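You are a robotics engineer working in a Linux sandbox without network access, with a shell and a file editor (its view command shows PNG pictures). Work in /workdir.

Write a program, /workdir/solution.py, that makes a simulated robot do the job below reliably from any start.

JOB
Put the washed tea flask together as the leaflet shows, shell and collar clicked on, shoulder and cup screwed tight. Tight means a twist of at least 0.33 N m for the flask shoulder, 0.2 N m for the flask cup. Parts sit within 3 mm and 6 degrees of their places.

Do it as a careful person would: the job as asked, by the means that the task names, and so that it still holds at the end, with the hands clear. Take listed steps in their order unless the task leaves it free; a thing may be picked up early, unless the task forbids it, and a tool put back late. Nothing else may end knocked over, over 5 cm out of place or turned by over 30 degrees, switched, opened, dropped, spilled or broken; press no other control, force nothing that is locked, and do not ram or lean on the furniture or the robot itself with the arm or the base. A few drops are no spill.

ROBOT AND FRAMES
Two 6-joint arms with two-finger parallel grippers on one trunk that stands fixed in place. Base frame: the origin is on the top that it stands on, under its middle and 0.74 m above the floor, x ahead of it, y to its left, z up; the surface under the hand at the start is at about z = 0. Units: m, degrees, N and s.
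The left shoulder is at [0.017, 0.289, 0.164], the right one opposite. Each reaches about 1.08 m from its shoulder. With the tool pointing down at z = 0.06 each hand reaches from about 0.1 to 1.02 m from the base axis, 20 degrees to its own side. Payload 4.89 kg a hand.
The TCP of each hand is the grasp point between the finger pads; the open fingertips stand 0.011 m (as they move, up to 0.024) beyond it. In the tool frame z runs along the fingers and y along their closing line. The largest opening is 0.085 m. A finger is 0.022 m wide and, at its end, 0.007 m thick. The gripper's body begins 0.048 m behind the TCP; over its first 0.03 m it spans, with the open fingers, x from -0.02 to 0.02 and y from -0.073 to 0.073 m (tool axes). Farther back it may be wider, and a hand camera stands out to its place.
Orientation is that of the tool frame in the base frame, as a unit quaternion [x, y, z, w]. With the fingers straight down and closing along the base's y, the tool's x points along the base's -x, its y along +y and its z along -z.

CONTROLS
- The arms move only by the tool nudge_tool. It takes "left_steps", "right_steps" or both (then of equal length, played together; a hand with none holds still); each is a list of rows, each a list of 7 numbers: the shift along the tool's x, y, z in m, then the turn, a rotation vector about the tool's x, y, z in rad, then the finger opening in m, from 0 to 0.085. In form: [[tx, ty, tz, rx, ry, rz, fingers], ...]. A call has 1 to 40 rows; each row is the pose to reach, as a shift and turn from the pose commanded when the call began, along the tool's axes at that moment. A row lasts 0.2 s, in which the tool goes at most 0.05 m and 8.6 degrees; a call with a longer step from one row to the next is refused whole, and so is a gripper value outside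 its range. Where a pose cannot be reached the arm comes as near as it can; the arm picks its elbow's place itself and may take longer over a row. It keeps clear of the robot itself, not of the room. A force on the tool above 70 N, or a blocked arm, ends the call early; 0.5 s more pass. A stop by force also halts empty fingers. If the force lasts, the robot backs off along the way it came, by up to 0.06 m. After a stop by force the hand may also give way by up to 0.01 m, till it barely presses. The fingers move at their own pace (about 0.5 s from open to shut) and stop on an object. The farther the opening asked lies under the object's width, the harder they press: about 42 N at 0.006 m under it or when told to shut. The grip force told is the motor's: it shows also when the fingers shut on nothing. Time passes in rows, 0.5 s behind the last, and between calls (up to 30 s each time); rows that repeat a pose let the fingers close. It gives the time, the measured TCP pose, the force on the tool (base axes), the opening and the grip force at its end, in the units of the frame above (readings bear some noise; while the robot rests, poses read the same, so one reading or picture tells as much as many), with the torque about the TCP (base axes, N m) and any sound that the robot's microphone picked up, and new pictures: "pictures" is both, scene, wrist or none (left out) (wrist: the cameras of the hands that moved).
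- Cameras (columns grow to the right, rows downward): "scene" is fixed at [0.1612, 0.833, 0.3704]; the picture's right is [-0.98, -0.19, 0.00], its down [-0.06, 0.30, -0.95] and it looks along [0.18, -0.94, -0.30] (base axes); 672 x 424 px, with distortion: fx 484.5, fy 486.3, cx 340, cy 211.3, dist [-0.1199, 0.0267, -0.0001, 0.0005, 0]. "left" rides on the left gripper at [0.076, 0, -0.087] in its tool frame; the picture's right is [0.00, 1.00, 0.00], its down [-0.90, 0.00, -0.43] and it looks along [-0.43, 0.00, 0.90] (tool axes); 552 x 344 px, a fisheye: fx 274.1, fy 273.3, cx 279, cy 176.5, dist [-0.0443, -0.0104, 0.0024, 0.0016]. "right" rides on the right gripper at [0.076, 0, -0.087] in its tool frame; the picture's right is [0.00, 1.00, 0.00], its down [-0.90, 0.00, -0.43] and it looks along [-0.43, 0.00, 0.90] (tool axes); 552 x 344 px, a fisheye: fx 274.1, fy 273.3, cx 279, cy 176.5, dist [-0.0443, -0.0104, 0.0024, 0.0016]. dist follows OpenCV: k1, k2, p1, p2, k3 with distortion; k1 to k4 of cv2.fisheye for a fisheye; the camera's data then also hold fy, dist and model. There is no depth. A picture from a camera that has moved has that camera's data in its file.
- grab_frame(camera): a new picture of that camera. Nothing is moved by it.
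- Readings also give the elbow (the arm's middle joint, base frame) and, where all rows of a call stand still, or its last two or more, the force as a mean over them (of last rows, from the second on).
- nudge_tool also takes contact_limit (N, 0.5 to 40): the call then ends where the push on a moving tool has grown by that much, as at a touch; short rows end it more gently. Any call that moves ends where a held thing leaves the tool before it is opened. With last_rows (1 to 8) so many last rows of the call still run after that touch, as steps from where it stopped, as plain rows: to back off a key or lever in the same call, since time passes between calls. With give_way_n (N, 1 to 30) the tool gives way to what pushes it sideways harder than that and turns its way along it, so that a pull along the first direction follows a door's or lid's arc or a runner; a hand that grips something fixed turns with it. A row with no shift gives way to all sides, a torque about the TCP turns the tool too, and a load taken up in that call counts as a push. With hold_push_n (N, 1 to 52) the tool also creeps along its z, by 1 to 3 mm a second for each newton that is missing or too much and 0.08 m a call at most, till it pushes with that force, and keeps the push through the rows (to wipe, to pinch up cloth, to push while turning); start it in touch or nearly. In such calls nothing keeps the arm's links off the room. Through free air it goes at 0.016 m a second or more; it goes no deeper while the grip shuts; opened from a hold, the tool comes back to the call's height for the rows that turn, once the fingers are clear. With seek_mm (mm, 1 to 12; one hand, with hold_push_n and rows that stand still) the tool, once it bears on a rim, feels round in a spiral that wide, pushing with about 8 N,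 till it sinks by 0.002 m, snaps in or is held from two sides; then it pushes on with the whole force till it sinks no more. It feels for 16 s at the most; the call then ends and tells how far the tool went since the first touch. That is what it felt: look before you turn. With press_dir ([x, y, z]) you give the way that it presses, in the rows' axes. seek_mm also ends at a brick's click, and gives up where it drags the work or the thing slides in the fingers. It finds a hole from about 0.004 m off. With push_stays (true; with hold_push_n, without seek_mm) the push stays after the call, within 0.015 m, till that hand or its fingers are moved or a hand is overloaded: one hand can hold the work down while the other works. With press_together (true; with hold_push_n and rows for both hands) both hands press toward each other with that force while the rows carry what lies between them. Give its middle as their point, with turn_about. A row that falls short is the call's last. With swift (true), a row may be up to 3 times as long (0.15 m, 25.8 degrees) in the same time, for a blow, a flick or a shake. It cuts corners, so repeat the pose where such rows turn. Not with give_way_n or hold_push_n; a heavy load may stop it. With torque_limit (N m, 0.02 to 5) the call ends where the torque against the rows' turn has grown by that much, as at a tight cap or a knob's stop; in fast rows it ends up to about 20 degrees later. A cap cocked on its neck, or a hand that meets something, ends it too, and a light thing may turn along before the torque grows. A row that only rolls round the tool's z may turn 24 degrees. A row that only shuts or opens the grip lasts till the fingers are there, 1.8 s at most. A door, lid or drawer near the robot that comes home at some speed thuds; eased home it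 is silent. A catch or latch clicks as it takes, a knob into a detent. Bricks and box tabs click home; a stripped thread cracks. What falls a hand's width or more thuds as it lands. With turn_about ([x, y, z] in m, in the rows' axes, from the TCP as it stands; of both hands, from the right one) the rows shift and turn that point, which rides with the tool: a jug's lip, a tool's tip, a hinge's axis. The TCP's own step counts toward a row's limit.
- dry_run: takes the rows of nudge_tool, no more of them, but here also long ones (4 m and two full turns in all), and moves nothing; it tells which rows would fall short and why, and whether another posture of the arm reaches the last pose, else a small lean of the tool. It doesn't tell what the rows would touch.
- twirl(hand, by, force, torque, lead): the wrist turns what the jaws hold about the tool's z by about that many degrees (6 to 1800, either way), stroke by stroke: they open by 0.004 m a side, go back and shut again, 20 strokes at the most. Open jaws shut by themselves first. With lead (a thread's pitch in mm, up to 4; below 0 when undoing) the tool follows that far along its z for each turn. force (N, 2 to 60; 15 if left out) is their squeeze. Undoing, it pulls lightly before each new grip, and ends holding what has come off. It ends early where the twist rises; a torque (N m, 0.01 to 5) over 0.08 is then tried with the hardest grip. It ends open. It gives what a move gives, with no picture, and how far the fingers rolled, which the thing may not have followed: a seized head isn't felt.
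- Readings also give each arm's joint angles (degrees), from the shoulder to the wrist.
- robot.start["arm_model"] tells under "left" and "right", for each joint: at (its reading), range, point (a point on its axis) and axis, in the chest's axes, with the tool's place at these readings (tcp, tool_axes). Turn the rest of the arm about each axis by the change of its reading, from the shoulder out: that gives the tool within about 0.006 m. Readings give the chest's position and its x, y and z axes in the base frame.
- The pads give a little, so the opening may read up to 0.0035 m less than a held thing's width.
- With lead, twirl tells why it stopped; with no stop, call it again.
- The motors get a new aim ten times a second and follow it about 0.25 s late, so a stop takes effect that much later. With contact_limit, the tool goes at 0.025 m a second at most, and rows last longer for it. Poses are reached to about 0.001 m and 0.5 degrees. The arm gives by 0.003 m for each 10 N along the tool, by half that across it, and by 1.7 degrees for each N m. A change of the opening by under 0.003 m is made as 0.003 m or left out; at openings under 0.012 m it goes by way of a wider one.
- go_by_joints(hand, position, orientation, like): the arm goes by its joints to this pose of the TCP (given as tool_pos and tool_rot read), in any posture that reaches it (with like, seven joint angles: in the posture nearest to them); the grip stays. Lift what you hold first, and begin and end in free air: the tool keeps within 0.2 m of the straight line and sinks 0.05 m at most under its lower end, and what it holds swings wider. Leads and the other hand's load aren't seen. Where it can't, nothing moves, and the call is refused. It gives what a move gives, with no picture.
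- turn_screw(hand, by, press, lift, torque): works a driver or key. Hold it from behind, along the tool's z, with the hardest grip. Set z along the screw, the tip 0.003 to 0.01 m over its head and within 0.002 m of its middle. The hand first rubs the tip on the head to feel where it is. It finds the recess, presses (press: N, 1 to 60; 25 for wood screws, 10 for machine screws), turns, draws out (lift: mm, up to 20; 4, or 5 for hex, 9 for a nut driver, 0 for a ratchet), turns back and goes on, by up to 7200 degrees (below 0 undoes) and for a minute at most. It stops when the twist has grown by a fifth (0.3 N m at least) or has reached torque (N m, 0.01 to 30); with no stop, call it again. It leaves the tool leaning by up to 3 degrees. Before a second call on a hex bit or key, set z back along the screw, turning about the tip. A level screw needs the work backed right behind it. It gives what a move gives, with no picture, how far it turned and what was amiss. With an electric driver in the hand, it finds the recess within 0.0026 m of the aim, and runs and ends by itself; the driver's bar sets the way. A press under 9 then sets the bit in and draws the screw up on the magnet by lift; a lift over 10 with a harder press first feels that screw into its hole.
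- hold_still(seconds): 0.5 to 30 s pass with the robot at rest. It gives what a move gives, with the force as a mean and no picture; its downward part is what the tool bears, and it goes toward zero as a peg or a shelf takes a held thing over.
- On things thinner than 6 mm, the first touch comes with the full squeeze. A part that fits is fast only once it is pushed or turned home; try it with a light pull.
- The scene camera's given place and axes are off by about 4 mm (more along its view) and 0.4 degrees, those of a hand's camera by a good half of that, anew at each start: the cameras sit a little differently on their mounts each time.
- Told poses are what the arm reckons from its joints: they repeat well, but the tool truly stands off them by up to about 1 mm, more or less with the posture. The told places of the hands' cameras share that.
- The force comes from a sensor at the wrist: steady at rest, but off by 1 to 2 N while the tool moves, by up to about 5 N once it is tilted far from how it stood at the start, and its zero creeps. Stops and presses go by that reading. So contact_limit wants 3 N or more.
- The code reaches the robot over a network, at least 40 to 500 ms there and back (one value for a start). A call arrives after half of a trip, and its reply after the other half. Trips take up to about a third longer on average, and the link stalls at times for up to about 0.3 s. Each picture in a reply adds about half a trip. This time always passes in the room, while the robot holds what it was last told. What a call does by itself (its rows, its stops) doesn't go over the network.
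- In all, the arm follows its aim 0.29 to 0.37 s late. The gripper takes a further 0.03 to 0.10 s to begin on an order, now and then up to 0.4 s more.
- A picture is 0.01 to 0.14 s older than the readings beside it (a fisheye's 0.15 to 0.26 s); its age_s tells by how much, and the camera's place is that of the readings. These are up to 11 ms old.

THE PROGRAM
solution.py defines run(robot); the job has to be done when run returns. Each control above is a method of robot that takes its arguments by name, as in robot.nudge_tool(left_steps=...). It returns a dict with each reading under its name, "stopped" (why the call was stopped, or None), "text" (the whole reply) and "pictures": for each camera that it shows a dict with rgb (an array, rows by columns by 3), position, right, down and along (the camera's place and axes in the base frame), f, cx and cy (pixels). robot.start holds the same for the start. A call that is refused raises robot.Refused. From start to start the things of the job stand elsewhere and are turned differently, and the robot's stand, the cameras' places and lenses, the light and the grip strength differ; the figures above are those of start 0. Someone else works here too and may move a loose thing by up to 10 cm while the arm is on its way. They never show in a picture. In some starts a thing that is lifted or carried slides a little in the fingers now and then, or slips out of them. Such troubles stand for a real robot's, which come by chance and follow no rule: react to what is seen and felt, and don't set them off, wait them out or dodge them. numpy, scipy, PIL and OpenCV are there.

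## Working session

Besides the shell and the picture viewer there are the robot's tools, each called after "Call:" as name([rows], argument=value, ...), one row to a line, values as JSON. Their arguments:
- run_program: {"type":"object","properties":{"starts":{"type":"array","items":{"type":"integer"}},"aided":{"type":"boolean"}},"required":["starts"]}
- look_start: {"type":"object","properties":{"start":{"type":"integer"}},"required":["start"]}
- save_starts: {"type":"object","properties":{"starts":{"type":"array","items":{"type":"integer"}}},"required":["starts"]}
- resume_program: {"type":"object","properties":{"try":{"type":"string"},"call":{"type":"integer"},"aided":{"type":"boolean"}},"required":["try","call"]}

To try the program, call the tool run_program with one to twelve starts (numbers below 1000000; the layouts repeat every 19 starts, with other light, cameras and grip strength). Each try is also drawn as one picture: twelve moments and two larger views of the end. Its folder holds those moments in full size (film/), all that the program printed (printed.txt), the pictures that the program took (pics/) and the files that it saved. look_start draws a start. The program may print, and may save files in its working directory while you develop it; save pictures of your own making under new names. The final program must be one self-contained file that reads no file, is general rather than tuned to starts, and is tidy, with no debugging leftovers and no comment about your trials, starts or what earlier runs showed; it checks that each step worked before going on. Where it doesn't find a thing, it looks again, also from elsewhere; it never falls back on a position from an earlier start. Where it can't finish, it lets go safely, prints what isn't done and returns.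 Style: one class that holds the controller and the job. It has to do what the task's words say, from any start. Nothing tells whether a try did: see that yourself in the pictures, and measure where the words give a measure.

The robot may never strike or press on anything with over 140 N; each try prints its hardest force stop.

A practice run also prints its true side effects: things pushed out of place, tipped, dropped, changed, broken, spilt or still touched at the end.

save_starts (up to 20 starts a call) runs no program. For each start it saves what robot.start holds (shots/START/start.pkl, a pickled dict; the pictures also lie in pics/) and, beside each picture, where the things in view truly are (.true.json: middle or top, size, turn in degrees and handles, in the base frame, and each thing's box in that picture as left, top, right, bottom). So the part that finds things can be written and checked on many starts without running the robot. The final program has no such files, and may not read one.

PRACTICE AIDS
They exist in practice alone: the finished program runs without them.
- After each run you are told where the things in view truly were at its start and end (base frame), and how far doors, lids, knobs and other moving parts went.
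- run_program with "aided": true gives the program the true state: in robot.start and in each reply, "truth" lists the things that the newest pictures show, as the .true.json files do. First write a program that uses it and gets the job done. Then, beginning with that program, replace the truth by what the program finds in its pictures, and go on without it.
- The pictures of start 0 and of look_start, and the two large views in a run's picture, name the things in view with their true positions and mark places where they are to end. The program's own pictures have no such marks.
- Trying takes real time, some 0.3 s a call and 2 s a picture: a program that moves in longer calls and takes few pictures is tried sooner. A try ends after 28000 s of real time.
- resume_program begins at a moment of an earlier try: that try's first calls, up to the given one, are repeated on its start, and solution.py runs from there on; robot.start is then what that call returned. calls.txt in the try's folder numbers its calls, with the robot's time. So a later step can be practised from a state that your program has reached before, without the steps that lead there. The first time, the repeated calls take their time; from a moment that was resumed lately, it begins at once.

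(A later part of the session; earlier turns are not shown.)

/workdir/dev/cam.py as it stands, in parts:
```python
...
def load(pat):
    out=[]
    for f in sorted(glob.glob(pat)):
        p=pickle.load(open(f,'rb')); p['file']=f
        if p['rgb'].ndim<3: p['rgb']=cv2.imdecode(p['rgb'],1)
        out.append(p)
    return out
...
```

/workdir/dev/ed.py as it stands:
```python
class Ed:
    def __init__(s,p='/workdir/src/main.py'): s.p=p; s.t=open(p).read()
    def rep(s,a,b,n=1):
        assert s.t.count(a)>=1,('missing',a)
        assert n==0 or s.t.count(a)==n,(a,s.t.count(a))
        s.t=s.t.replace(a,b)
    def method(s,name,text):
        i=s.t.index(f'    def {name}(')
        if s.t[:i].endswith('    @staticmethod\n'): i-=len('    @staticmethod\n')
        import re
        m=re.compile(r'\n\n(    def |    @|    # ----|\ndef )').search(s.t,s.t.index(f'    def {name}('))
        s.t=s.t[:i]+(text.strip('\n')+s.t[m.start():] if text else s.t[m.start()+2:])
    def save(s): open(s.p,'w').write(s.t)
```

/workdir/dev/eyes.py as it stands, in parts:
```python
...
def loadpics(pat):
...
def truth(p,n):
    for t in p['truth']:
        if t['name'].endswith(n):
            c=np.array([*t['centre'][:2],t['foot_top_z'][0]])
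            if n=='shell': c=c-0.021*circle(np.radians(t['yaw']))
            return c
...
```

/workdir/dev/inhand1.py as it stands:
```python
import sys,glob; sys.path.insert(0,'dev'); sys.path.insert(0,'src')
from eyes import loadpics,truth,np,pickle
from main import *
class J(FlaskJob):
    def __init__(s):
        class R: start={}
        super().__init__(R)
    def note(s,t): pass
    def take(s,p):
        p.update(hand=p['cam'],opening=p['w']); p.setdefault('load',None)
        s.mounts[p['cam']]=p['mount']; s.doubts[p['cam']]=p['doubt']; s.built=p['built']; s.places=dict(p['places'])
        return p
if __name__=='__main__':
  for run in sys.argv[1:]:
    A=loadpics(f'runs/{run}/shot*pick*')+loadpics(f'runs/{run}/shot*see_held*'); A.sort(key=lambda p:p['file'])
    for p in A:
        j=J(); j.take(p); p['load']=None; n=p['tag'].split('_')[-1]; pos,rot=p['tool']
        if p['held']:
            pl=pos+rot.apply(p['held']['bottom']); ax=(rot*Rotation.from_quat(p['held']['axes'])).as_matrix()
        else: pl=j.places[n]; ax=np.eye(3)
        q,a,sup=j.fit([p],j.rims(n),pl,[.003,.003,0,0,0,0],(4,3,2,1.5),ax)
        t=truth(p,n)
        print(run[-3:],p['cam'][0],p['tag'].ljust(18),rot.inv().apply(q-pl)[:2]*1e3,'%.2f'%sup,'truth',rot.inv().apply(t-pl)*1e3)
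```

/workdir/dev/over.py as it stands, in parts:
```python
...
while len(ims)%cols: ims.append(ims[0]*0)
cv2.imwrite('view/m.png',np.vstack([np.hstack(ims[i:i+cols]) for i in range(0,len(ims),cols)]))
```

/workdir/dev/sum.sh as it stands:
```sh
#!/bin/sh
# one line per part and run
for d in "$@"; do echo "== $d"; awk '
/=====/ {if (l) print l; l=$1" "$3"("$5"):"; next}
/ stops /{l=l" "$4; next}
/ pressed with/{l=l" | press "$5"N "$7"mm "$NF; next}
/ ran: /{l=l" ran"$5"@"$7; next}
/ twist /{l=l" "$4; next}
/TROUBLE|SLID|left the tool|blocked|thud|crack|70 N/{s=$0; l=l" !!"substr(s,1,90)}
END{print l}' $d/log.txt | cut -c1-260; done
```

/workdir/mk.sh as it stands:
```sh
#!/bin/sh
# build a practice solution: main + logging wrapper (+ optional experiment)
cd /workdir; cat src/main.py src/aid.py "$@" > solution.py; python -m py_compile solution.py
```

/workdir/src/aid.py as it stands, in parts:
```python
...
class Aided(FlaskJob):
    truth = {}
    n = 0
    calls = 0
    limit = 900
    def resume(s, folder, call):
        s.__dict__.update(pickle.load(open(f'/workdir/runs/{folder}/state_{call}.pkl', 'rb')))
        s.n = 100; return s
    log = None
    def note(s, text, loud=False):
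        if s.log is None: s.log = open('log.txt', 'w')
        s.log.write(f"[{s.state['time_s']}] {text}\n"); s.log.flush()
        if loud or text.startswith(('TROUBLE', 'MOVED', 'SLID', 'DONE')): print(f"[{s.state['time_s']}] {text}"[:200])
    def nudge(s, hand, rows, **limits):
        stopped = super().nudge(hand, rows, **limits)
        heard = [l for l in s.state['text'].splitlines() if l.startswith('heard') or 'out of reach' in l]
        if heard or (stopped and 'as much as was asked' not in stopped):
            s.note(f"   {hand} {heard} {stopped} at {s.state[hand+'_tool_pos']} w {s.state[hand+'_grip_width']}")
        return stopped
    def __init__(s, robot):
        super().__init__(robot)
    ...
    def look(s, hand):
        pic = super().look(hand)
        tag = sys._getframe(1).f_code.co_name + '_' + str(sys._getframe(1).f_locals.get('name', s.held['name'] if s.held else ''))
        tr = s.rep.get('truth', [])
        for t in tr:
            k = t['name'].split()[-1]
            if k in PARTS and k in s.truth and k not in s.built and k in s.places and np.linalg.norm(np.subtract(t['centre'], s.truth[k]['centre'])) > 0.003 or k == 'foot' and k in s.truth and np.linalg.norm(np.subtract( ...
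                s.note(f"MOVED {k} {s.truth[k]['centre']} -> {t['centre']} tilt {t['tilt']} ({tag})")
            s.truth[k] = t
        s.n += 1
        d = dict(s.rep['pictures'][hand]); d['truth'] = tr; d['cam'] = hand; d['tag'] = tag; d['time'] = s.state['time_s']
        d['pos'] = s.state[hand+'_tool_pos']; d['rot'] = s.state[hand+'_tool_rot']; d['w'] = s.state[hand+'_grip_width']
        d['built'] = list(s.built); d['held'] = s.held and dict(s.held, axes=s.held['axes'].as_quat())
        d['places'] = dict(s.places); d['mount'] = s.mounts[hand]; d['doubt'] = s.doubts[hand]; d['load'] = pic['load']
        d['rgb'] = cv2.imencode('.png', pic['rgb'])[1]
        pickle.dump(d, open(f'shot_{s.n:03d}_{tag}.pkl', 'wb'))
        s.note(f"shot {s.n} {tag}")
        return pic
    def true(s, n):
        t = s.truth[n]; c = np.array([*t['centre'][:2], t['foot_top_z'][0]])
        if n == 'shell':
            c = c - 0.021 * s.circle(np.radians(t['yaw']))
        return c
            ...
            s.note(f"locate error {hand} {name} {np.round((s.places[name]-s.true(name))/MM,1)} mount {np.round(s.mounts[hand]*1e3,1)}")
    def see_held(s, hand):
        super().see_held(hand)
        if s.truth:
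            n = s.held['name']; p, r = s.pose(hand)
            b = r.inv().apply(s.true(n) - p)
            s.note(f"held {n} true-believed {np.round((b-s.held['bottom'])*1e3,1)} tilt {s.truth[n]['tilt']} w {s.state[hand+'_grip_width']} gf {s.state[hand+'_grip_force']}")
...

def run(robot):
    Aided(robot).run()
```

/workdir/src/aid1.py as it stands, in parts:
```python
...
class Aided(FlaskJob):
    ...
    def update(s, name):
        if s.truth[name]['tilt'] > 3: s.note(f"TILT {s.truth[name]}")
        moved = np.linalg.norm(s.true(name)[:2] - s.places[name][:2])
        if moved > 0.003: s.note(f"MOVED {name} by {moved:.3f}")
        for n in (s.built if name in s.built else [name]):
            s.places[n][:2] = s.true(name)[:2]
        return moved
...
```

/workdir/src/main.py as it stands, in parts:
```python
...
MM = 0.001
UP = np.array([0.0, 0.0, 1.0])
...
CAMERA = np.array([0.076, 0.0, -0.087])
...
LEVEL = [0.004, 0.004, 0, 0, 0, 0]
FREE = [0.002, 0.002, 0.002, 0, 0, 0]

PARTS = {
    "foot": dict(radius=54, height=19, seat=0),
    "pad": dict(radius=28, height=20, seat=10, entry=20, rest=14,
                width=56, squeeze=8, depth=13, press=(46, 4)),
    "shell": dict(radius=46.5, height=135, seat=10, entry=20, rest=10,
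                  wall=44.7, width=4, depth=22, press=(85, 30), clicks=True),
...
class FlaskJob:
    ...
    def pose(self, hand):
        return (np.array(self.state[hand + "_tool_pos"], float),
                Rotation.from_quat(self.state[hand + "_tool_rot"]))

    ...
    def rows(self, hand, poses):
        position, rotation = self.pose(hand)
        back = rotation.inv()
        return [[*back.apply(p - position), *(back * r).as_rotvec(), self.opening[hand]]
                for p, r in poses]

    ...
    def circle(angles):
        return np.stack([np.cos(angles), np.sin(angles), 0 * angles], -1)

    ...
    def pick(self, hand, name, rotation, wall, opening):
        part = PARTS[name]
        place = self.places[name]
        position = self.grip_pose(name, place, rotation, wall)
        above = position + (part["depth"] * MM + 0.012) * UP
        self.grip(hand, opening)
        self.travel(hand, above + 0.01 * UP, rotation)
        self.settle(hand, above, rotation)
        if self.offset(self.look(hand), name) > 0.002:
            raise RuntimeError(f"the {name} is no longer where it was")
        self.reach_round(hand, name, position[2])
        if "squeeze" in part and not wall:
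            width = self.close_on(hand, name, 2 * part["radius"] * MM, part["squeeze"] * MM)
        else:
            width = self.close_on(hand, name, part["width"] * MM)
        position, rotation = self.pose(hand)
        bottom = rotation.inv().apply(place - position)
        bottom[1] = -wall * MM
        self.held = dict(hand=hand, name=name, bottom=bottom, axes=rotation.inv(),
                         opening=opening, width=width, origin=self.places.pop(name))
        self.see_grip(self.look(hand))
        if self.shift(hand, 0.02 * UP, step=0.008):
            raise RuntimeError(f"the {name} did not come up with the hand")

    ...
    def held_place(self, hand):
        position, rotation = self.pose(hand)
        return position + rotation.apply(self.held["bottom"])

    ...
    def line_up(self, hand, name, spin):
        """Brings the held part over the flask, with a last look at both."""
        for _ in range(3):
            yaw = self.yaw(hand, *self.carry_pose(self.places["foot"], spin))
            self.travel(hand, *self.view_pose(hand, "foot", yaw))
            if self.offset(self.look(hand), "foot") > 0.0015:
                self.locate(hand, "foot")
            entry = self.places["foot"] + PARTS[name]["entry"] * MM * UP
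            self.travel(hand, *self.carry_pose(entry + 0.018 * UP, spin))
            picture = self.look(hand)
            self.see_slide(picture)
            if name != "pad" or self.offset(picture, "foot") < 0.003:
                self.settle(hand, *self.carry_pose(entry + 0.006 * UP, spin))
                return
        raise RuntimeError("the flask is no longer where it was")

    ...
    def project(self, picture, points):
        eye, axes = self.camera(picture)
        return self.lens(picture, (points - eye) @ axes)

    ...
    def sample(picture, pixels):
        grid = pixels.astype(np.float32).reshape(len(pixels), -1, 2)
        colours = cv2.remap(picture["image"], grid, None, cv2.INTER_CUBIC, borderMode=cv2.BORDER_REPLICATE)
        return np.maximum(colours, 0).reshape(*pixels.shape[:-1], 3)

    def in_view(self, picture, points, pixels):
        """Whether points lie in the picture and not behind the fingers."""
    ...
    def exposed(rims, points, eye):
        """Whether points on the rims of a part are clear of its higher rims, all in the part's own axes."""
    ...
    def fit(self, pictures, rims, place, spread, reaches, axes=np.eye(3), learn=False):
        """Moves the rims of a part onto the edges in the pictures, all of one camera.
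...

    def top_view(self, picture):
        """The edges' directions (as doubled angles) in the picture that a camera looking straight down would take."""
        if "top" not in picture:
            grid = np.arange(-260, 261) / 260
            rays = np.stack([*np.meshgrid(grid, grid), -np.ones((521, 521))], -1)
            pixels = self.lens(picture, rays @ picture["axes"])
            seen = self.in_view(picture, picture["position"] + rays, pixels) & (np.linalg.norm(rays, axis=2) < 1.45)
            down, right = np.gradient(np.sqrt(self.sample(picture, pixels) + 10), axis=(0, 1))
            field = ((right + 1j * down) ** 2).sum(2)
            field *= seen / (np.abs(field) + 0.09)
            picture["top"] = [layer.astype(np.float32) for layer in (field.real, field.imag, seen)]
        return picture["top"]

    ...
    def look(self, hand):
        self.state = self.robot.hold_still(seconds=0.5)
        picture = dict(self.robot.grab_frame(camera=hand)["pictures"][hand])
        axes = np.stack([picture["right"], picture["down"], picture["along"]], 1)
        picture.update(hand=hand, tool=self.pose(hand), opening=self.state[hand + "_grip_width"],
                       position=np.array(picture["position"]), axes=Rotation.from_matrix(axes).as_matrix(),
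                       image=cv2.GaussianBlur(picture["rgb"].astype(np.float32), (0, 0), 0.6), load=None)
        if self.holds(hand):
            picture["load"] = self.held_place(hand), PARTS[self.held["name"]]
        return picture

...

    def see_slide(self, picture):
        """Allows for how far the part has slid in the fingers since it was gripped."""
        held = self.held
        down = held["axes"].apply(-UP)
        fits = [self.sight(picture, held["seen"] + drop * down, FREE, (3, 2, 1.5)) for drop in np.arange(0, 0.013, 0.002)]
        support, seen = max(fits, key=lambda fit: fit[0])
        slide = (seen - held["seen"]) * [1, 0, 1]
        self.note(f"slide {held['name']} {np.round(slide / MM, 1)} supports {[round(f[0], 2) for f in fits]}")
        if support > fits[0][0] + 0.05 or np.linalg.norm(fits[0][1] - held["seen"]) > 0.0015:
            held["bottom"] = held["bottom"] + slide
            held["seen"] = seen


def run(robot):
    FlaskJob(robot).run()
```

```bash
cd /workdir && cat > dev/slide2.py <<'EOF'
import sys,glob,time; sys.path.insert(0,'dev'); sys.path.insert(0,'src')
from inhand1 import *
from scipy.optimize import minimize
def field(p):
    down,right=np.gradient(np.sqrt(cv2.GaussianBlur(p['image'],(0,0),0.6)+10),axis=(0,1))
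    f=((right+1j*down)**2).sum(2); f/=np.abs(f)+0.03
    return np.dstack([f.real,f.imag,0*f.real]).astype(np.float32)
def samp(F,px):
    g=px.astype(np.float32).reshape(len(px),-1,2)
    return cv2.remap(F,g,None,cv2.INTER_LINEAR).reshape(*px.shape[:-1],3)
def slide(j,a,b,held,tilt=True):
    rims=j.rims(held['name']); ang=np.linspace(0,2*np.pi,72,endpoint=False)
    pos,rot=a['tool']; axes=(rot*held['axes']); place=pos+rot.apply(held['bottom'])
    own=np.abs(rims[:,0,None,None])*j.circle(ang)+rims[:,1,None,None]*UP
    clear=j.exposed(rims,own,axes.inv().apply(a['position']-place))
    own=(own[:,:,None]+j.circle(ang)[:,None]*np.linspace(-0.002,0.002,9)[:,None])[clear].reshape(-1,3)
    pts=place+axes.apply(own); px=j.project(a,pts)
    ok=j.in_view(dict(a,load=None),pts,px); pts=pts[ok]; px=px[ok]
    F1=samp(field(a),px[None])[0]; F2=field(b)
    loc=rot.inv().apply(pts-pos); pos,rot=b['tool']; M=rot.as_matrix()
    def score(c):
        c=np.atleast_2d(c)
        q=loc+np.stack([c[:,0,None]+c[:,2,None]*loc[:,2],0*c[:,:1]*loc[:,0],c[:,1,None]-c[:,2,None]*loc[:,0]],-1)
        return (samp(F2,j.project(b,pos+q@M.T))*F1).sum((1,2))/(F1**2).sum()
    g=np.array([(x,z,0) for x in np.arange(-8,8.1,0.5) for z in np.arange(-2,14.1,0.5)])*MM
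    s=score(g); best=g[s.argmax()]
    for k in (1,0.5,0.25):
        g=best+k*np.array([(x*MM*.4,z*MM*.4,t*0.01) for x in range(-3,4) for z in range(-3,4) for t in (range(-3,4) if tilt else [0])])
        s=score(g); best=g[s.argmax()]
    return best,s.max(),score([0,0,0])[0]
if __name__=='__main__':
  R={}
  for run in sys.argv[1:]:
    A=loadpics(f'{run}/shot*see_held*')
    for a,b in zip(A,A[1:]):
        if a['tag']!=b['tag']: continue
        n=a['tag'].split('_')[-1]; j=J(); j.take(b); j.take(a)
        held=dict(b['held'],axes=Rotation.from_quat(a['held']['axes']))
        c,s,s0=slide(j,a,b,held,False); c2,s2,_=slide(j,a,b,held,True)
        R.setdefault(n,[]).append(f"{run[-3:]} {c[0]*1e3:.1f},{c[1]*1e3:.1f} ({c2[0]*1e3:.1f},{c2[1]*1e3:.1f},{np.degrees(c2[2]):.1f}) {s0:.2f}>{s:.2f}>{s2:.2f}")
  for n,v in R.items():
    print(n)
    for i in range(0,len(v),3): print('   ',' | '.join(v[i:i+3]))
EOF
time python dev/slide2.py runs/026* runs/027* | head -50
```

```text
pad
    112 -0.7,0.9 (-0.5,0.2,1.0) 0.87>0.87>0.88 | 113 -0.1,0.6 (-0.1,0.7,-0.1) 0.89>0.90>0.90 | 114 -0.4,0.1 (-0.4,-0.3,1.0) 0.92>0.93>0.93
    115 -0.4,0.8 (-0.4,0.6,0.6) 0.88>0.89>0.89 | 116 0.0,2.0 (0.0,2.0,0.0) 0.70>0.89>0.89 | 117 -0.7,0.6 (-0.7,0.4,0.4) 0.90>0.92>0.92
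    118 -0.1,0.8 (-0.1,0.8,0.1) 0.90>0.94>0.94 | 119 -0.3,1.0 (-0.4,0.9,0.6) 0.80>0.82>0.82
shell
    112 0.9,-0.5 (0.9,-0.4,-0.1) 0.89>0.92>0.92 | 113 -0.9,0.0 (-1.0,0.1,0.3) 0.77>0.80>0.81 | 114 2.0,0.2 (2.1,0.1,-0.1) 0.72>0.86>0.86
    115 1.3,1.7 (1.1,1.9,0.6) 0.60>0.70>0.72 | 116 0.8,-2.4 (1.1,-2.5,-0.1) 0.67>0.76>0.76 | 117 0.5,2.5 (0.5,2.5,0.3) 0.76>0.88>0.88
    118 0.3,0.4 (0.3,0.4,0.1) 0.88>0.90>0.91 | 119 1.0,1.9 (1.3,1.8,-0.1) 0.72>0.83>0.83
liner
    112 -0.1,0.1 (-0.3,0.3,0.1) 0.76>0.76>0.76 | 113 -0.6,1.1 (-2.1,2.1,2.6) 0.39>0.40>0.43 | 114 -0.1,0.4 (-0.4,0.6,0.7) 0.76>0.76>0.77
    115 -0.3,0.2 (-0.5,0.4,0.7) 0.73>0.73>0.73 | 116 -0.2,-0.2 (-0.6,0.3,0.4) 0.73>0.74>0.74 | 118 0.0,-0.1 (-0.4,0.3,0.4) 0.72>0.73>0.73
    119 -0.2,0.1 (-0.5,0.3,0.7) 0.75>0.75>0.76
seal
    112 0.2,-0.9 (0.2,-1.1,0.4) 0.78>0.80>0.80 | 113 0.4,-0.7 (-0.4,-0.4,2.9) 0.82>0.83>0.83 | 114 0.2,0.1 (0.2,-0.0,0.3) 0.73>0.74>0.74
    115 0.5,-1.1 (0.4,-1.1,0.1) 0.82>0.83>0.83 | 116 0.1,-0.5 (-0.4,-0.3,1.9) 0.82>0.83>0.83 | 118 0.6,-0.2 (0.3,-0.3,1.3) 0.80>0.85>0.85
    119 0.1,-0.5 (-0.6,-0.1,2.1) 0.81>0.82>0.83
shoulder
    112 0.1,-0.2 (0.0,-0.1,0.1) 0.82>0.82>0.82 | 113 0.0,0.0 (0.0,0.0,0.0) 0.77>0.77>0.77 | 114 0.2,0.0 (0.2,0.0,0.1) 0.80>0.80>0.80
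    115 0.0,0.2 (0.0,0.2,0.1) 0.80>0.80>0.80 | 116 -0.3,-0.2 (-0.3,-0.2,0.1) 0.85>0.88>0.88 | 118 -0.2,0.1 (-0.1,0.0,-0.1) 0.84>0.85>0.85
    119 0.0,0.2 (0.0,0.2,0.1) 0.76>0.76>0.76
collar
    114 0.4,-0.2 (0.4,-0.1,-0.1) 0.83>0.84>0.84 | 115 0.1,-0.7 (-0.2,-1.3,2.0) 0.75>0.75>0.76 | 116 0.0,0.0 (0.2,-0.1,-0.3) 0.77>0.77>0.77
    118 0.2,0.2 (0.2,0.3,-0.3) 0.85>0.86>0.87 | 119 -0.3,0.5 (-0.2,1.2,-1.4) 0.72>0.72>0.73
strainer
    114 -1.5,1.3 (-1.1,-0.2,3.0) 0.81>0.85>0.86 | 118 -1.0,-1.5 (-0.5,-3.1,2.6) 0.62>0.82>0.83 | 119 -0.6,0.5 (-0.3,-0.9,3.0) 0.83>0.83>0.84
cork
    114 -0.1,0.2 (0.2,-0.8,1.3) 0.90>0.90>0.90 | 118 -0.4,0.5 (-0.4,0.2,0.6) 0.91>0.91>0.92 | 119 -0.1,0.9 (0.3,-0.2,1.3) 0.82>0.89>0.89
cup
    114 0.3,0.0 (0.3,0.0,0.0) 0.74>0.75>0.75 | 119 0.3,-0.5 (0.3,-0.5,-0.1) 0.81>0.81>0.81
real	0m46.510s
user	0m39.211s
sys	0m8.072s
```

```bash
cd /workdir && sed -e 's/q=loc+np.stack.*/q=loc+c[:,None,:]/' -e 's/(x,z,0) for x in np.arange(-8,8.1,0.5) for z in np.arange(-2,14.1,0.5)/(x,0,z) for x in np.arange(-8,8.1,0.5) for z in np.arange(-2,14.1,0.5)/' -e 's/(x\*MM\*.4,z\*MM\*.4,t\*0.01)/(x*MM*.4,t*MM*.4,z*MM*.4)/' -e 's/for k in (1,0.5,0.25)/for k in (1.5,1,0.5,0.25)/' dev/slide2.py | sed '/^if __name__/,$d' > dev/slide3.py && cat >> dev/slide3.py <<'EOF'
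if __name__=='__main__':
  R={}
  for run in sys.argv[1:]:
    A=loadpics(f'{run}/shot*see_held*')
    for a,b in zip(A,A[1:]):
        if a['tag']!=b['tag']: continue
        n=a['tag'].split('_')[-1]; j=J(); j.take(b); j.take(a)
        if n not in ('shell','pad','strainer'): continue
        held=dict(b['held'],axes=Rotation.from_quat(a['held']['axes']))
        c,s,s0=slide(j,a,b,held,True)
        tt=[p['tool'][1].inv().apply(truth(p,n)-p['tool'][0]) for p in (a,b)]
        print(n,run[-3:],np.round(c*1e3,1),f"{s0:.2f}>{s:.2f}",'truth',np.round((tt[1]-tt[0])*1e3,1))
EOF
python dev/slide3.py runs/026* runs/027* | sort | head -30
```

```text
pad 112 [-0.6 -0.3  0.8] 0.87>0.89 truth [-0.3 -0.5  0.4]
pad 113 [-0.1 -0.2  0.6] 0.89>0.91 truth [ 0.3 -0.1  0. ]
pad 114 [-0.5 -0.2  0.2] 0.92>0.94 truth [ 0.5  0.2 -0.1]
pad 115 [-0.4  0.2  0.8] 0.88>0.90 truth [-0.1  0.3  0.2]
pad 116 [ 0.  -0.3  2. ] 0.70>0.91 truth [ 0.9 -0.1  0.5]
pad 117 [-0.7  0.   0.6] 0.90>0.92 truth [-0.7  0.1  0.5]
pad 118 [-0.1 -0.1  0.9] 0.90>0.94 truth [ 0.3 -0.4  0.5]
pad 119 [-0.2  0.4  0.8] 0.80>0.84 truth [-0.7  0.2  0.3]
shell 112 [ 1.  -0.8 -1.2] 0.89>0.93 truth [-1.3 -0.5  0.4]
shell 113 [-0.8 -1.3 -1.7] 0.77>0.82 truth [0.6 0.6 0.6]
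shell 114 [2.  0.  0.2] 0.72>0.86 truth [ 0.4 -0.   0.4]
shell 115 [ 1.8 -2.3 -1. ] 0.60>0.76 truth [-0.1 -0.4  0.3]
shell 116 [ 0.5  1.3 -1.4] 0.67>0.79 truth [ 0.1 -0.3  0.6]
shell 117 [0.4 0.4 3. ] 0.76>0.88 truth [-0.1 -0.6  3.7]
shell 118 [ 0.4 -0.2  0.1] 0.88>0.91 truth [-0.1 -1.   0.3]
shell 119 [ 1.3 -1.   0.9] 0.72>0.84 truth [ 1.2  0.  -0.4]
strainer 114 [-1.6 -0.1  1.5] 0.81>0.85 truth [-0.4 -1.1  0.2]
strainer 118 [-0.7  0.4 -2. ] 0.62>0.85 truth [-0.4  0.  -1.9]
strainer 119 [-0.6  0.   0.5] 0.83>0.83 truth [-0.3 -0.   0.1]
```

```bash
cd /workdir && cat > dev/pair1.py <<'EOF'
import sys; sys.path.insert(0,'dev')
from eyes import *
ims=[]
for r in sys.argv[2:]:
    a,b=loadpics(f'runs/{r}/shot*see_held_{sys.argv[1]}*')[:2]
    E=[]
    for p in (a,b):
        im=np.sqrt(cv2.GaussianBlur(p['rgb'].astype(np.float32),(0,0),0.8)+10)
        d,r_=np.gradient(im,axis=(0,1)); g=np.sqrt((d*d+r_*r_).sum(2)); E.append(np.clip(g*400,0,255))
    im=np.dstack([E[0],E[1],E[0]]).astype(np.uint8)[20:344,60:500]
    im=cv2.resize(im,None,fx=1.6,fy=1.6,interpolation=cv2.INTER_CUBIC); cv2.putText(im,r,(3,14),0,0.5,(0,255,255)); ims.append(im)
cv2.imwrite('view/m.png',np.vstack([np.hstack(ims[i:i+2]) for i in range(0,len(ims),2)]))
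EOF
python dev/pair1.py shell 027_start114 027_start115 027_start116 027_start117
```

```text
(no output)
```

View /workdir/view/m.png

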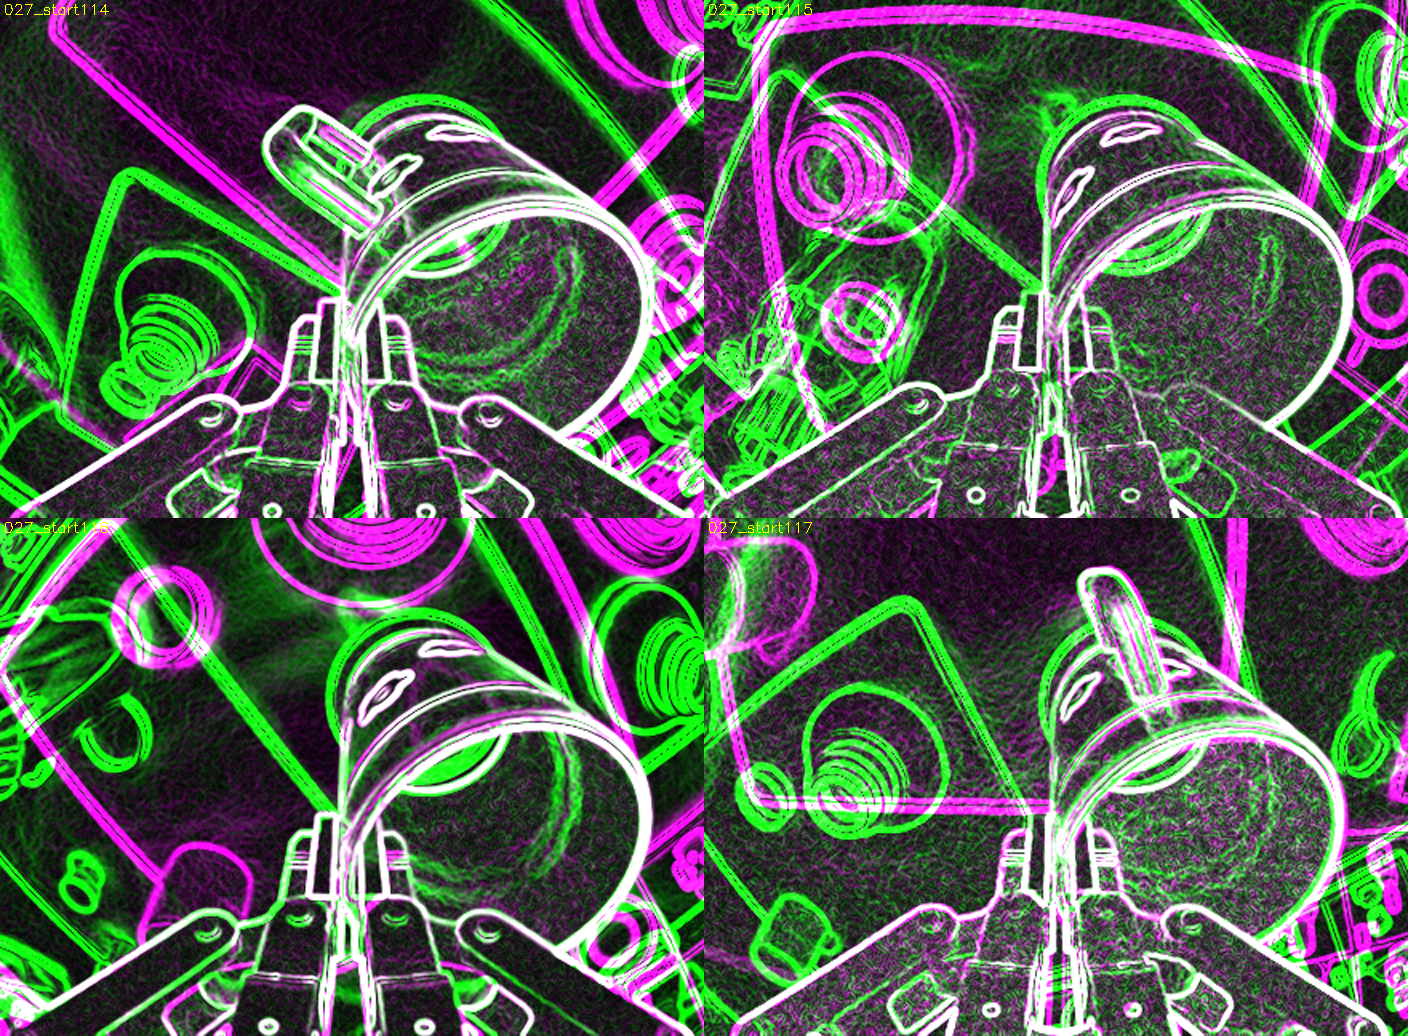

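```bash
cd /workdir && cat > dev/camtool.py <<'EOF'
import sys; sys.path.insert(0,'dev')
from eyes import *
from scipy.spatial.transform import Rotation
for r in sys.argv[1:]:
    for n in ('shell','shoulder'):
      for p in loadpics(f'runs/{r}/shot*see_held_{n}*')[:2]:
        pos,rot=p['tool']
        A=rot.inv()*Rotation.from_matrix(p['axes'])
        print(r,n,np.round(rot.inv().apply(p['position']-pos)*1e3,2),np.round(A.as_euler('xyz',degrees=True),2),p['rot'],p.get('age_s'))
EOF
python dev/camtool.py 027_start114 027_start115 027_start116 | head -14
```

```text
027_start114 shell [ 74.71   0.9  -87.71] [-25.46   0.03  90.02] [-0.398, 0.917, -0.002, -0.002] 0.159
027_start114 shell [ 76.5    0.77 -87.57] [-25.44   0.05  89.94] [0.448, 0.894, -0.002, -0.002] 0.172
027_start114 shoulder [ 75.17   1.01 -87.58] [-25.44   0.07  89.97] [-0.062, 0.998, -0.003, 0.002] 0.159
027_start114 shoulder [ 75.46   1.42 -87.51] [-25.48   0.    89.94] [0.003, 1.0, -0.003, 0.002] 0.177
027_start115 shell [ 75.44   1.29 -87.48] [-25.6   -0.06  89.99] [0.649, 0.761, 0.002, -0.002] 0.216
027_start115 shell [ 76.61  -0.67 -87.6 ] [-25.38   0.15  90.03] [0.926, -0.378, 0.001, 0.001] 0.231
027_start115 shoulder [ 74.66  -0.05 -87.62] [-25.47  -0.07  90.08] [0.031, 1.0, -0.003, 0.0] 0.206
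027_start115 shoulder [ 74.77   0.02 -87.55] [-25.5   -0.15  90.05] [-0.003, 1.0, -0.003, -0.001] 0.22
027_start116 shell [ 75.59  -1.1  -87.46] [-25.49  -0.16  89.88] [0.294, 0.956, 0.001, 0.0] 0.17
027_start116 shell [ 75.66   0.95 -87.55] [-25.4    0.02  89.95] [0.956, -0.293, -0.001, 0.002] 0.177
027_start116 shoulder [ 76.38  -0.58 -87.35] [-25.42  -0.12  90.  ] [0.045, 0.999, 0.0, 0.001] 0.159
027_start116 shoulder [ 76.28  -1.02 -87.65] [-25.48  -0.06  89.86] [0.0, 1.0, 0.001, -0.001] 0.176
```

```bash
cd /workdir && cat > dev/camtool2.py <<'EOF'
import sys,glob,pickle,numpy as np
from scipy.spatial.transform import Rotation
C=np.array([0.076,0,-0.087])
for r in sys.argv[1:]:
    D={'left':[],'right':[]}
    for f in sorted(glob.glob(f'{r}/shot*.pkl')):
        p=pickle.load(open(f,'rb')); R=Rotation.from_quat(p['rot'])
        D[p['cam']].append((np.array(p['position'])-p['pos']-R.apply(C),R.as_matrix(),p['pos']))
    for h,v in D.items():
        d=np.concatenate([x[0] for x in v]); A=np.concatenate([np.c_[np.eye(3),x[1]] for x in v])
        s=np.linalg.lstsq(A,d,rcond=None)[0]; res=(d-A@s).reshape(-1,3)
        print(r[-3:],h[0],len(v),'world',np.round(s[:3]*1e3,2),'tool',np.round(s[3:]*1e3,2),'res',np.round(res.std(0)*1e3,2))
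EOF
python dev/camtool2.py runs/027* | head -14; python - <<'EOF'
import json,glob
print(open(glob.glob('/workdir/start0/pics/000_right.json')[0]).read()[:700])
EOF
```

```text
114 l 53 world [-0.06 -0.15  0.48] tool [-0.29 -0.02 -0.23] res [0.19 0.17 0.15]
114 r 46 world [0.2  1.12 0.69] tool [-0.27  0.04  0.1 ] res [0.18 0.16 0.13]
115 l 42 world [-0.16  0.1   1.22] tool [-0.33 -0.01  0.44] res [0.2  0.16 0.11]
115 r 38 world [ 1.1  -0.14 -0.18] tool [-0.25  0.01 -0.81] res [0.13 0.16 0.16]
116 l 43 world [0.14 0.07 0.55] tool [-0.3  -0.03 -0.02] res [0.17 0.19 0.16]
116 r 37 world [-0.51 -0.7   0.13] tool [-0.28  0.02 -0.38] res [0.16 0.19 0.19]
117 l 15 world [0.05 0.13 0.08] tool [-0.2   0.05 -0.54] res [0.15 0.17 0.17]
117 r 15 world [-0.72 -0.71  0.27] tool [-0.28  0.02 -0.34] res [0.16 0.11 0.12]
118 l 53 world [0.07 0.12 0.8 ] tool [-0.35 -0.02  0.22] res [0.17 0.2  0.14]
118 r 45 world [-0.13 -0.89  0.14] tool [-0.29  0.01 -0.39] res [0.15 0.13 0.16]
119 l 52 world [ 0.04 -0.13  0.9 ] tool [-0.36 -0.04  0.29] res [0.13 0.17 0.18]
119 r 45 world [-0.66  0.67  0.45] tool [-0.24 -0.03 -0.04] res [0.18 0.17 0.14]
{"position": [0.5201, -0.3818, 0.4299], "right": [-0.0033, 1.0, -0.0043], "down": [0.9017, 0.0048, 0.4324], "along": [0.4324, -0.0025, -0.9017], "f": 274.1, "cx": 279.0, "cy": 176.5, "fy": 273.3, "dist": [-0.0443, -0.0104, 0.0024, 0.0016], "model": "fisheye", "age_s": 0.203}
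```

```bash
cd /workdir && python - <<'EOF'
import sys; sys.path.insert(0,'dev')
from ed import Ed
e=Ed()
e.rep('''        picture.update(hand=hand, tool=self.pose(hand), opening=self.state[hand + "_grip_width"],
                       position=np.array(picture["position"]), axes=Rotation.from_matrix(axes).as_matrix(),
''','''        position, rotation = self.pose(hand)
        picture.update(hand=hand, tool=(position, rotation), opening=self.state[hand + "_grip_width"],
                       position=position + rotation.apply(CAMERA), axes=Rotation.from_matrix(axes).as_matrix(),
''')
e.save()
e=Ed('/workdir/dev/inhand1.py')
e.rep("p.setdefault('load',None)","p.setdefault('load',None); p['position']=p['tool'][0]+p['tool'][1].apply(CAMERA)")
e.save()
e=Ed('/workdir/dev/slide2.py')
e.rep("pos,rot=b['tool']; M=rot.as_matrix()","M=rot.as_matrix()")
e.rep("j.project(b,pos+q@M.T)","j.project(a,pos+q@M.T)")
e.save()
EOF
python dev/slide2.py runs/026* runs/027* | head -40
```

```text
pad
    112 -0.2,0.5 (-0.2,-0.0,1.3) 0.88>0.89>0.89 | 113 -0.5,0.9 (-0.5,0.9,0.0) 0.90>0.91>0.91 | 114 -0.3,0.6 (-0.2,0.2,0.6) 0.93>0.93>0.93
    115 -0.3,0.7 (-0.3,0.5,0.6) 0.88>0.88>0.88 | 116 -0.3,2.3 (-0.2,2.1,0.3) 0.70>0.92>0.92 | 117 -0.4,0.9 (-0.4,0.6,0.7) 0.90>0.91>0.92
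    118 -0.5,0.9 (-0.4,0.5,0.7) 0.92>0.93>0.93 | 119 -0.6,1.5 (-0.5,1.0,1.0) 0.80>0.83>0.84
shell
    112 0.3,-0.3 (0.2,-0.2,0.1) 0.92>0.92>0.92 | 113 0.4,0.0 (0.3,0.1,0.4) 0.81>0.81>0.82 | 114 0.3,1.1 (-0.0,1.2,0.3) 0.77>0.82>0.82
    115 0.2,0.1 (0.0,0.5,0.7) 0.70>0.70>0.72 | 116 0.1,-0.2 (0.1,-0.2,0.3) 0.79>0.79>0.79 | 117 0.6,2.5 (0.5,2.5,0.1) 0.76>0.87>0.87
    118 0.0,-0.1 (0.0,-0.1,0.0) 0.91>0.92>0.92 | 119 0.0,0.8 (-0.1,0.7,0.1) 0.80>0.81>0.82
liner
    112 0.0,-0.1 (-0.3,0.2,0.6) 0.76>0.76>0.76 | 113 -0.5,0.8 (-1.5,1.6,1.7) 0.46>0.47>0.49 | 114 -0.4,0.4 (-0.8,0.7,0.7) 0.76>0.76>0.77
    115 -0.5,0.3 (-0.7,0.5,0.7) 0.72>0.73>0.74 | 116 -0.2,-0.1 (-0.4,0.1,0.3) 0.76>0.77>0.77 | 118 -0.3,0.3 (-0.7,0.6,0.7) 0.72>0.72>0.72
    119 -0.2,0.2 (-0.4,0.3,0.6) 0.74>0.75>0.75
seal
    112 1.0,-1.5 (0.4,-1.1,2.0) 0.76>0.78>0.79 | 113 0.0,0.5 (0.3,0.4,-1.0) 0.85>0.87>0.87 | 114 0.1,0.0 (0.1,0.3,-0.7) 0.75>0.76>0.76
    115 0.2,0.0 (-0.0,0.0,0.9) 0.82>0.82>0.82 | 116 0.0,0.1 (-0.2,0.1,1.3) 0.84>0.84>0.84 | 118 0.1,-0.1 (0.0,-0.2,0.7) 0.84>0.84>0.84
    119 0.0,-0.1 (0.0,-0.1,0.0) 0.83>0.83>0.83
shoulder
    112 0.0,0.0 (-0.1,0.1,0.3) 0.82>0.82>0.82 | 113 -0.1,0.2 (-0.2,0.3,0.1) 0.75>0.75>0.75 | 114 0.1,0.0 (0.0,0.0,0.1) 0.83>0.83>0.83
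    115 0.0,0.1 (0.0,0.1,0.1) 0.80>0.80>0.81 | 116 -0.1,0.2 (-0.1,0.2,0.1) 0.88>0.88>0.88 | 118 0.0,0.0 (0.0,0.0,0.0) 0.85>0.85>0.85
    119 0.1,-0.1 (0.0,0.0,0.1) 0.80>0.81>0.81
collar
    114 0.4,-0.3 (-0.0,-0.2,0.6) 0.84>0.84>0.84 | 115 0.2,0.0 (0.1,-0.3,0.9) 0.74>0.75>0.75 | 116 -0.1,0.0 (0.0,0.0,-0.4) 0.79>0.79>0.79
    118 0.0,-0.1 (0.0,0.3,-0.6) 0.86>0.86>0.86 | 119 0.1,0.1 (0.2,0.3,-0.7) 0.74>0.75>0.75
strainer
    114 -1.2,1.0 (-1.2,0.2,3.0) 0.81>0.84>0.85 | 118 -1.5,-0.6 (-0.7,-2.4,3.0) 0.68>0.85>0.85 | 119 -0.8,0.9 (-0.7,-0.2,3.0) 0.83>0.83>0.85
cork
    114 0.0,0.1 (0.1,-0.5,1.1) 0.90>0.90>0.91 | 118 -0.5,0.8 (0.0,-0.4,1.3) 0.92>0.93>0.93 | 119 -0.5,1.0 (-0.2,-0.0,1.6) 0.88>0.91>0.92
cup
    114 -0.1,0.4 (0.0,0.3,0.1) 0.76>0.77>0.77 | 119 0.2,-0.1 (0.2,-0.1,0.1) 0.86>0.86>0.86
```

```bash
cd /workdir && python - <<'EOF'
import sys; sys.path.insert(0,'dev')
from ed import Ed
e=Ed()
e.method('sight','')
e.method('see_grip','''
    def see_grip(self, hand):
        """Measures how a part sits in the fingers while it still stands on the counter."""
        held = self.held
        held["picture"] = dict(self.look(hand), load=None)
        position, rotation = self.pose(hand)
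        place, _, support = self.fit([held["picture"]], self.rims(held["name"]), self.held_place(hand),
                                     [0.001, 0.001, 0, 0, 0, 0], (4, 3, 2))
        self.note(f"in hand flat {held['name']} {np.round(rotation.inv().apply(place - self.held_place(hand)) / MM, 1)} support {support:.2f}")
        held["bottom"] = held["gripped"] = rotation.inv().apply(place - position)
''')
e.method('see_slide','''
    def see_slide(self, picture):
        """Allows for how far the held part has slid, by matching its edges with those it showed when gripped."""
        first = self.held["picture"]
        position, rotation = first["tool"]
        place = position + rotation.apply(self.held["gripped"])
        rims = self.rims(self.held["name"])
        spokes = self.circle(np.arange(72) * np.pi / 36)
        own = np.abs(rims[:, :1, None]) * spokes + rims[:, 1:, None] * UP
        bands = own[:, :, None] + spokes[:, None] * np.linspace(-0.002, 0.002, 9)[:, None]
        points = place + bands[self.exposed(rims, own, first["position"] - place)].reshape(-1, 3)
        points = points[self.in_view(first, points, self.project(first, points))]

        def edges_at(field, spots):
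            columns, rows = np.int32(self.project(first, spots) + 0.5).T
            return field[rows.clip(0, field.shape[0] - 1), columns.clip(0, field.shape[1] - 1)].T

        before, now = edges_at(self.directions(first["image"]), points), self.directions(picture["image"])
        ahead = np.cross(rotation.apply([0, 1, 0]), -UP)
        slides = np.array([(x, z) for x in np.arange(-15, 16) * 0.0004 for z in np.arange(-6, 36) * 0.0004])
        likeness = (edges_at(now, points + (slides @ [ahead, -UP])[:, None]) @ before.conj()).real
        merit = likeness / np.sum(np.abs(before) ** 2) - np.abs(slides) @ [20, 4]
        best = slides[merit.argmax()]
        self.note(f"slide {self.held['name']} {np.round(best / MM, 1)} merit {merit.max():.2f} from {merit[15 * 42 + 6]:.2f}")
        self.held["bottom"] = self.held["gripped"] + rotation.inv().apply(best @ [ahead, -UP])
''')
e.rep('self.see_grip(self.look(hand))','self.see_grip(hand)')
e.rep('FREE = [0.002, 0.002, 0.002, 0, 0, 0]\n','')
e.rep('''    def top_view(self, picture):
        """The edges' directions (as doubled angles) in the picture that a camera looking straight down would take."""
''','''    @staticmethod
    def directions(image):
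        """The directions of the edges in an image as doubled angles, shorter where an edge is faint."""
        down, right = np.gradient(np.sqrt(image + 10), axis=(0, 1))
        field = ((right + 1j * down) ** 2).sum(2)
        return field / (np.abs(field) + 0.09)

    def top_view(self, picture):
        """The edges in the picture that the camera would take if it looked straight down."""
''')
e.rep('''            down, right = np.gradient(np.sqrt(self.sample(picture, pixels) + 10), axis=(0, 1))
            field = ((right + 1j * down) ** 2).sum(2)
            field *= seen / (np.abs(field) + 0.09)
''','''            field = self.directions(self.sample(picture, pixels)) * seen
''')
e.save()
EOF
cat > dev/slide1.py <<'EOF'
import sys,glob; sys.path.insert(0,'dev'); sys.path.insert(0,'src')
from inhand1 import *
R={}
for run in sys.argv[1:]:
    A=loadpics(f'{run}/shot*see_held*')
    for a,b in zip(A,A[1:]):
        if a['tag']!=b['tag']: continue
        n=a['tag'].split('_')[-1]; j=J(); j.take(b); j.take(a); j.note=lambda t: R.setdefault(n,[]).append(run[-3:]+t[6+len(n):].replace(' merit','').replace(' from ','<'))
        j.held=dict(b['held'],picture=dict(a,load=None),gripped=b['held']['bottom']); j.see_slide(b)
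for n,v in R.items(): print(n,*v,sep=' | ')
EOF
time python dev/slide1.py runs/026* runs/027* | head -12 | cut -c1-260
```

```text
pad | 112 [0. 0.] 0.90<0.90 | 113 [0. 0.] 0.90<0.90 | 114 [0. 0.] 0.93<0.93 | 115 [0. 0.] 0.85<0.85 | 116 [0.  1.6] 0.91<0.68 | 117 [0. 0.] 0.92<0.92 | 118 [0. 0.] 0.93<0.93 | 119 [0.  0.4] 0.80<0.80
shell | 112 [0. 0.] 0.89<0.89 | 113 [0. 0.] 0.78<0.78 | 114 [0.  0.8] 0.76<0.73 | 115 [0. 0.] 0.64<0.64 | 116 [0. 0.] 0.80<0.80 | 117 [0.4 2.4] 0.76<0.66 | 118 [0. 0.] 0.90<0.90 | 119 [0. 0.] 0.73<0.73
liner | 112 [0. 0.] 0.74<0.74 | 113 [0. 0.] 0.41<0.41 | 114 [0. 0.] 0.74<0.74 | 115 [0. 0.] 0.70<0.70 | 116 [0. 0.] 0.74<0.74 | 118 [0. 0.] 0.67<0.67 | 119 [0. 0.] 0.72<0.72
seal | 112 [0. 0.] 0.80<0.80 | 113 [0. 0.] 0.86<0.86 | 114 [0. 0.] 0.79<0.79 | 115 [0. 0.] 0.78<0.78 | 116 [0. 0.] 0.86<0.86 | 118 [0. 0.] 0.84<0.84 | 119 [0. 0.] 0.83<0.83
shoulder | 112 [0. 0.] 0.80<0.80 | 113 [0. 0.] 0.72<0.72 | 114 [0. 0.] 0.81<0.81 | 115 [0. 0.] 0.76<0.76 | 116 [0. 0.] 0.90<0.90 | 118 [0. 0.] 0.85<0.85 | 119 [0. 0.] 0.79<0.79
collar | 114 [0. 0.] 0.80<0.80 | 115 [0. 0.] 0.65<0.65 | 116 [0. 0.] 0.80<0.80 | 118 [0. 0.] 0.85<0.85 | 119 [0. 0.] 0.70<0.70
strainer | 114 [ 0.  -0.8] 0.78<0.77 | 118 [ 0.  -2.4] 0.76<0.59 | 119 [0. 0.] 0.77<0.77
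cork | 114 [0. 0.] 0.92<0.92 | 118 [0. 0.] 0.98<0.98 | 119 [0. 0.] 0.96<0.96
cup | 114 [0. 0.] 0.73<0.73 | 119 [0. 0.] 0.87<0.87
real	0m15.263s
user	0m16.438s
sys	0m2.803s
```

```bash
cd /workdir && python - <<'EOF'
import sys; sys.path.insert(0,'dev')
from ed import Ed
e=Ed('/workdir/src/aid.py')
e.method('see_held','''
    def report_held(s):
        if s.truth:
            hand = s.held['hand']; n = s.held['name']; p, r = s.pose(hand)
            b = r.inv().apply(s.true(n) - p)
            s.note(f"held {n} true-believed {np.round((b-s.held['bottom'])*1e3,1)} tilt {s.truth[n]['tilt']} w {s.state[hand+'_grip_width']} gf {s.state[hand+'_grip_force']}")
    def see_grip(s, hand):
        super().see_grip(hand); s.report_held()
    def see_slide(s, picture):
        super().see_slide(picture); s.report_held()
        d = np.linalg.norm(s.held['bottom'] - s.held['gripped'])
        if d > 0.002: s.note(f"SLID {s.held['name']} {d*1e3:.1f}")
    def start_afresh(s):
        s.look(s.hand)
        if s.truth: s.note('TRUTH ' + ' '.join(f"{n} {t['centre']} tilt {t['tilt']}" for n, t in s.truth.items() if n == list(PARTS)[len(s.built)]))
        super().start_afresh()
    def fit_part(s, name):
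        s.note(f"===== {name} call {s.calls}")
        pickle.dump({k: v for k, v in s.__dict__.items() if k not in ('robot', 'log', 'rep')} | {'truth': s.truth}, open(f'state_{s.calls}.pkl', 'wb'))
        super().fit_part(name)
''') if False else None
t=e.t
i=t.index('    def see_held('); j=t.index('def run(robot)')
t=t[:i]+'''    def report_held(s):
        if s.truth:
            hand = s.held['hand']; n = s.held['name']; p, r = s.pose(hand)
            b = r.inv().apply(s.true(n) - p)
            s.note(f"held {n} true-believed {np.round((b-s.held['bottom'])*1e3,1)} tilt {s.truth[n]['tilt']} w {s.state[hand+'_grip_width']} gf {s.state[hand+'_grip_force']}")
    def see_grip(s, hand):
        super().see_grip(hand); s.report_held()
    def see_slide(s, picture):
        super().see_slide(picture); s.report_held()
        d = np.linalg.norm(s.held['bottom'] - s.held['gripped'])
        if d > 0.002: s.note(f"SLID {s.held['name']} {d*1e3:.1f}")
    def start_afresh(s):
        s.look(s.hand)
        if s.truth: s.note('TRUTH ' + ' '.join(f"{n} {t['centre']} tilt {t['tilt']}" for n, t in s.truth.items() if n == list(PARTS)[len(s.built)]), True)
        s.note(f"afresh call {s.calls}"); s.keep()
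        super().start_afresh()
    def keep(s):
        pickle.dump({k: v for k, v in s.__dict__.items() if k not in ('robot', 'log', 'rep')} | {'truth': s.truth}, open(f'state_{s.calls}.pkl', 'wb'))
    def fit_part(s, name):
        s.note(f"===== {name} call {s.calls}"); s.keep()
        super().fit_part(name)

'''+t[j:]
t=t.replace('''        stopped = super().nudge(hand, rows, **limits)
        heard = [l for l in s.state['text'].splitlines() if l.startswith('heard') or 'out of reach' in l]
        if heard or (stopped and 'as much as was asked' not in stopped):
            s.note(f"   {hand} {heard} {stopped} at {s.state[hand+'_tool_pos']} w {s.state[hand+'_grip_width']}")
        return stopped
''','''        try:
            return super().nudge(hand, rows, **limits)
        finally:
            stopped = s.state['stopped']
            heard = [l for l in s.state['text'].splitlines() if l.startswith('heard') or 'out of reach' in l]
            if heard or (stopped and 'as much as was asked' not in stopped):
                s.note(f"   {hand} {heard} {stopped and stopped[:70]} at {s.state[hand+'_tool_pos']} w {s.state[hand+'_grip_width']} gf {s.state[hand+'_grip_force']}")
''')
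t=t.replace("s.held and dict(s.held, axes=s.held['axes'].as_quat())","s.held and dict(s.held, axes=s.held['axes'].as_quat(), picture=None)")
t=t.replace("limit = 900","limit = 1100")
open('/workdir/src/aid.py','w').write(t)
EOF
sed -i 's/TROUBLE|SLID|left the tool|blocked|thud|crack|70 N/TROUBLE|SLID|MOVED|blocked|thud|crack|70 N/' dev/sum.sh; ./mk.sh
```

```text
(no output)
```

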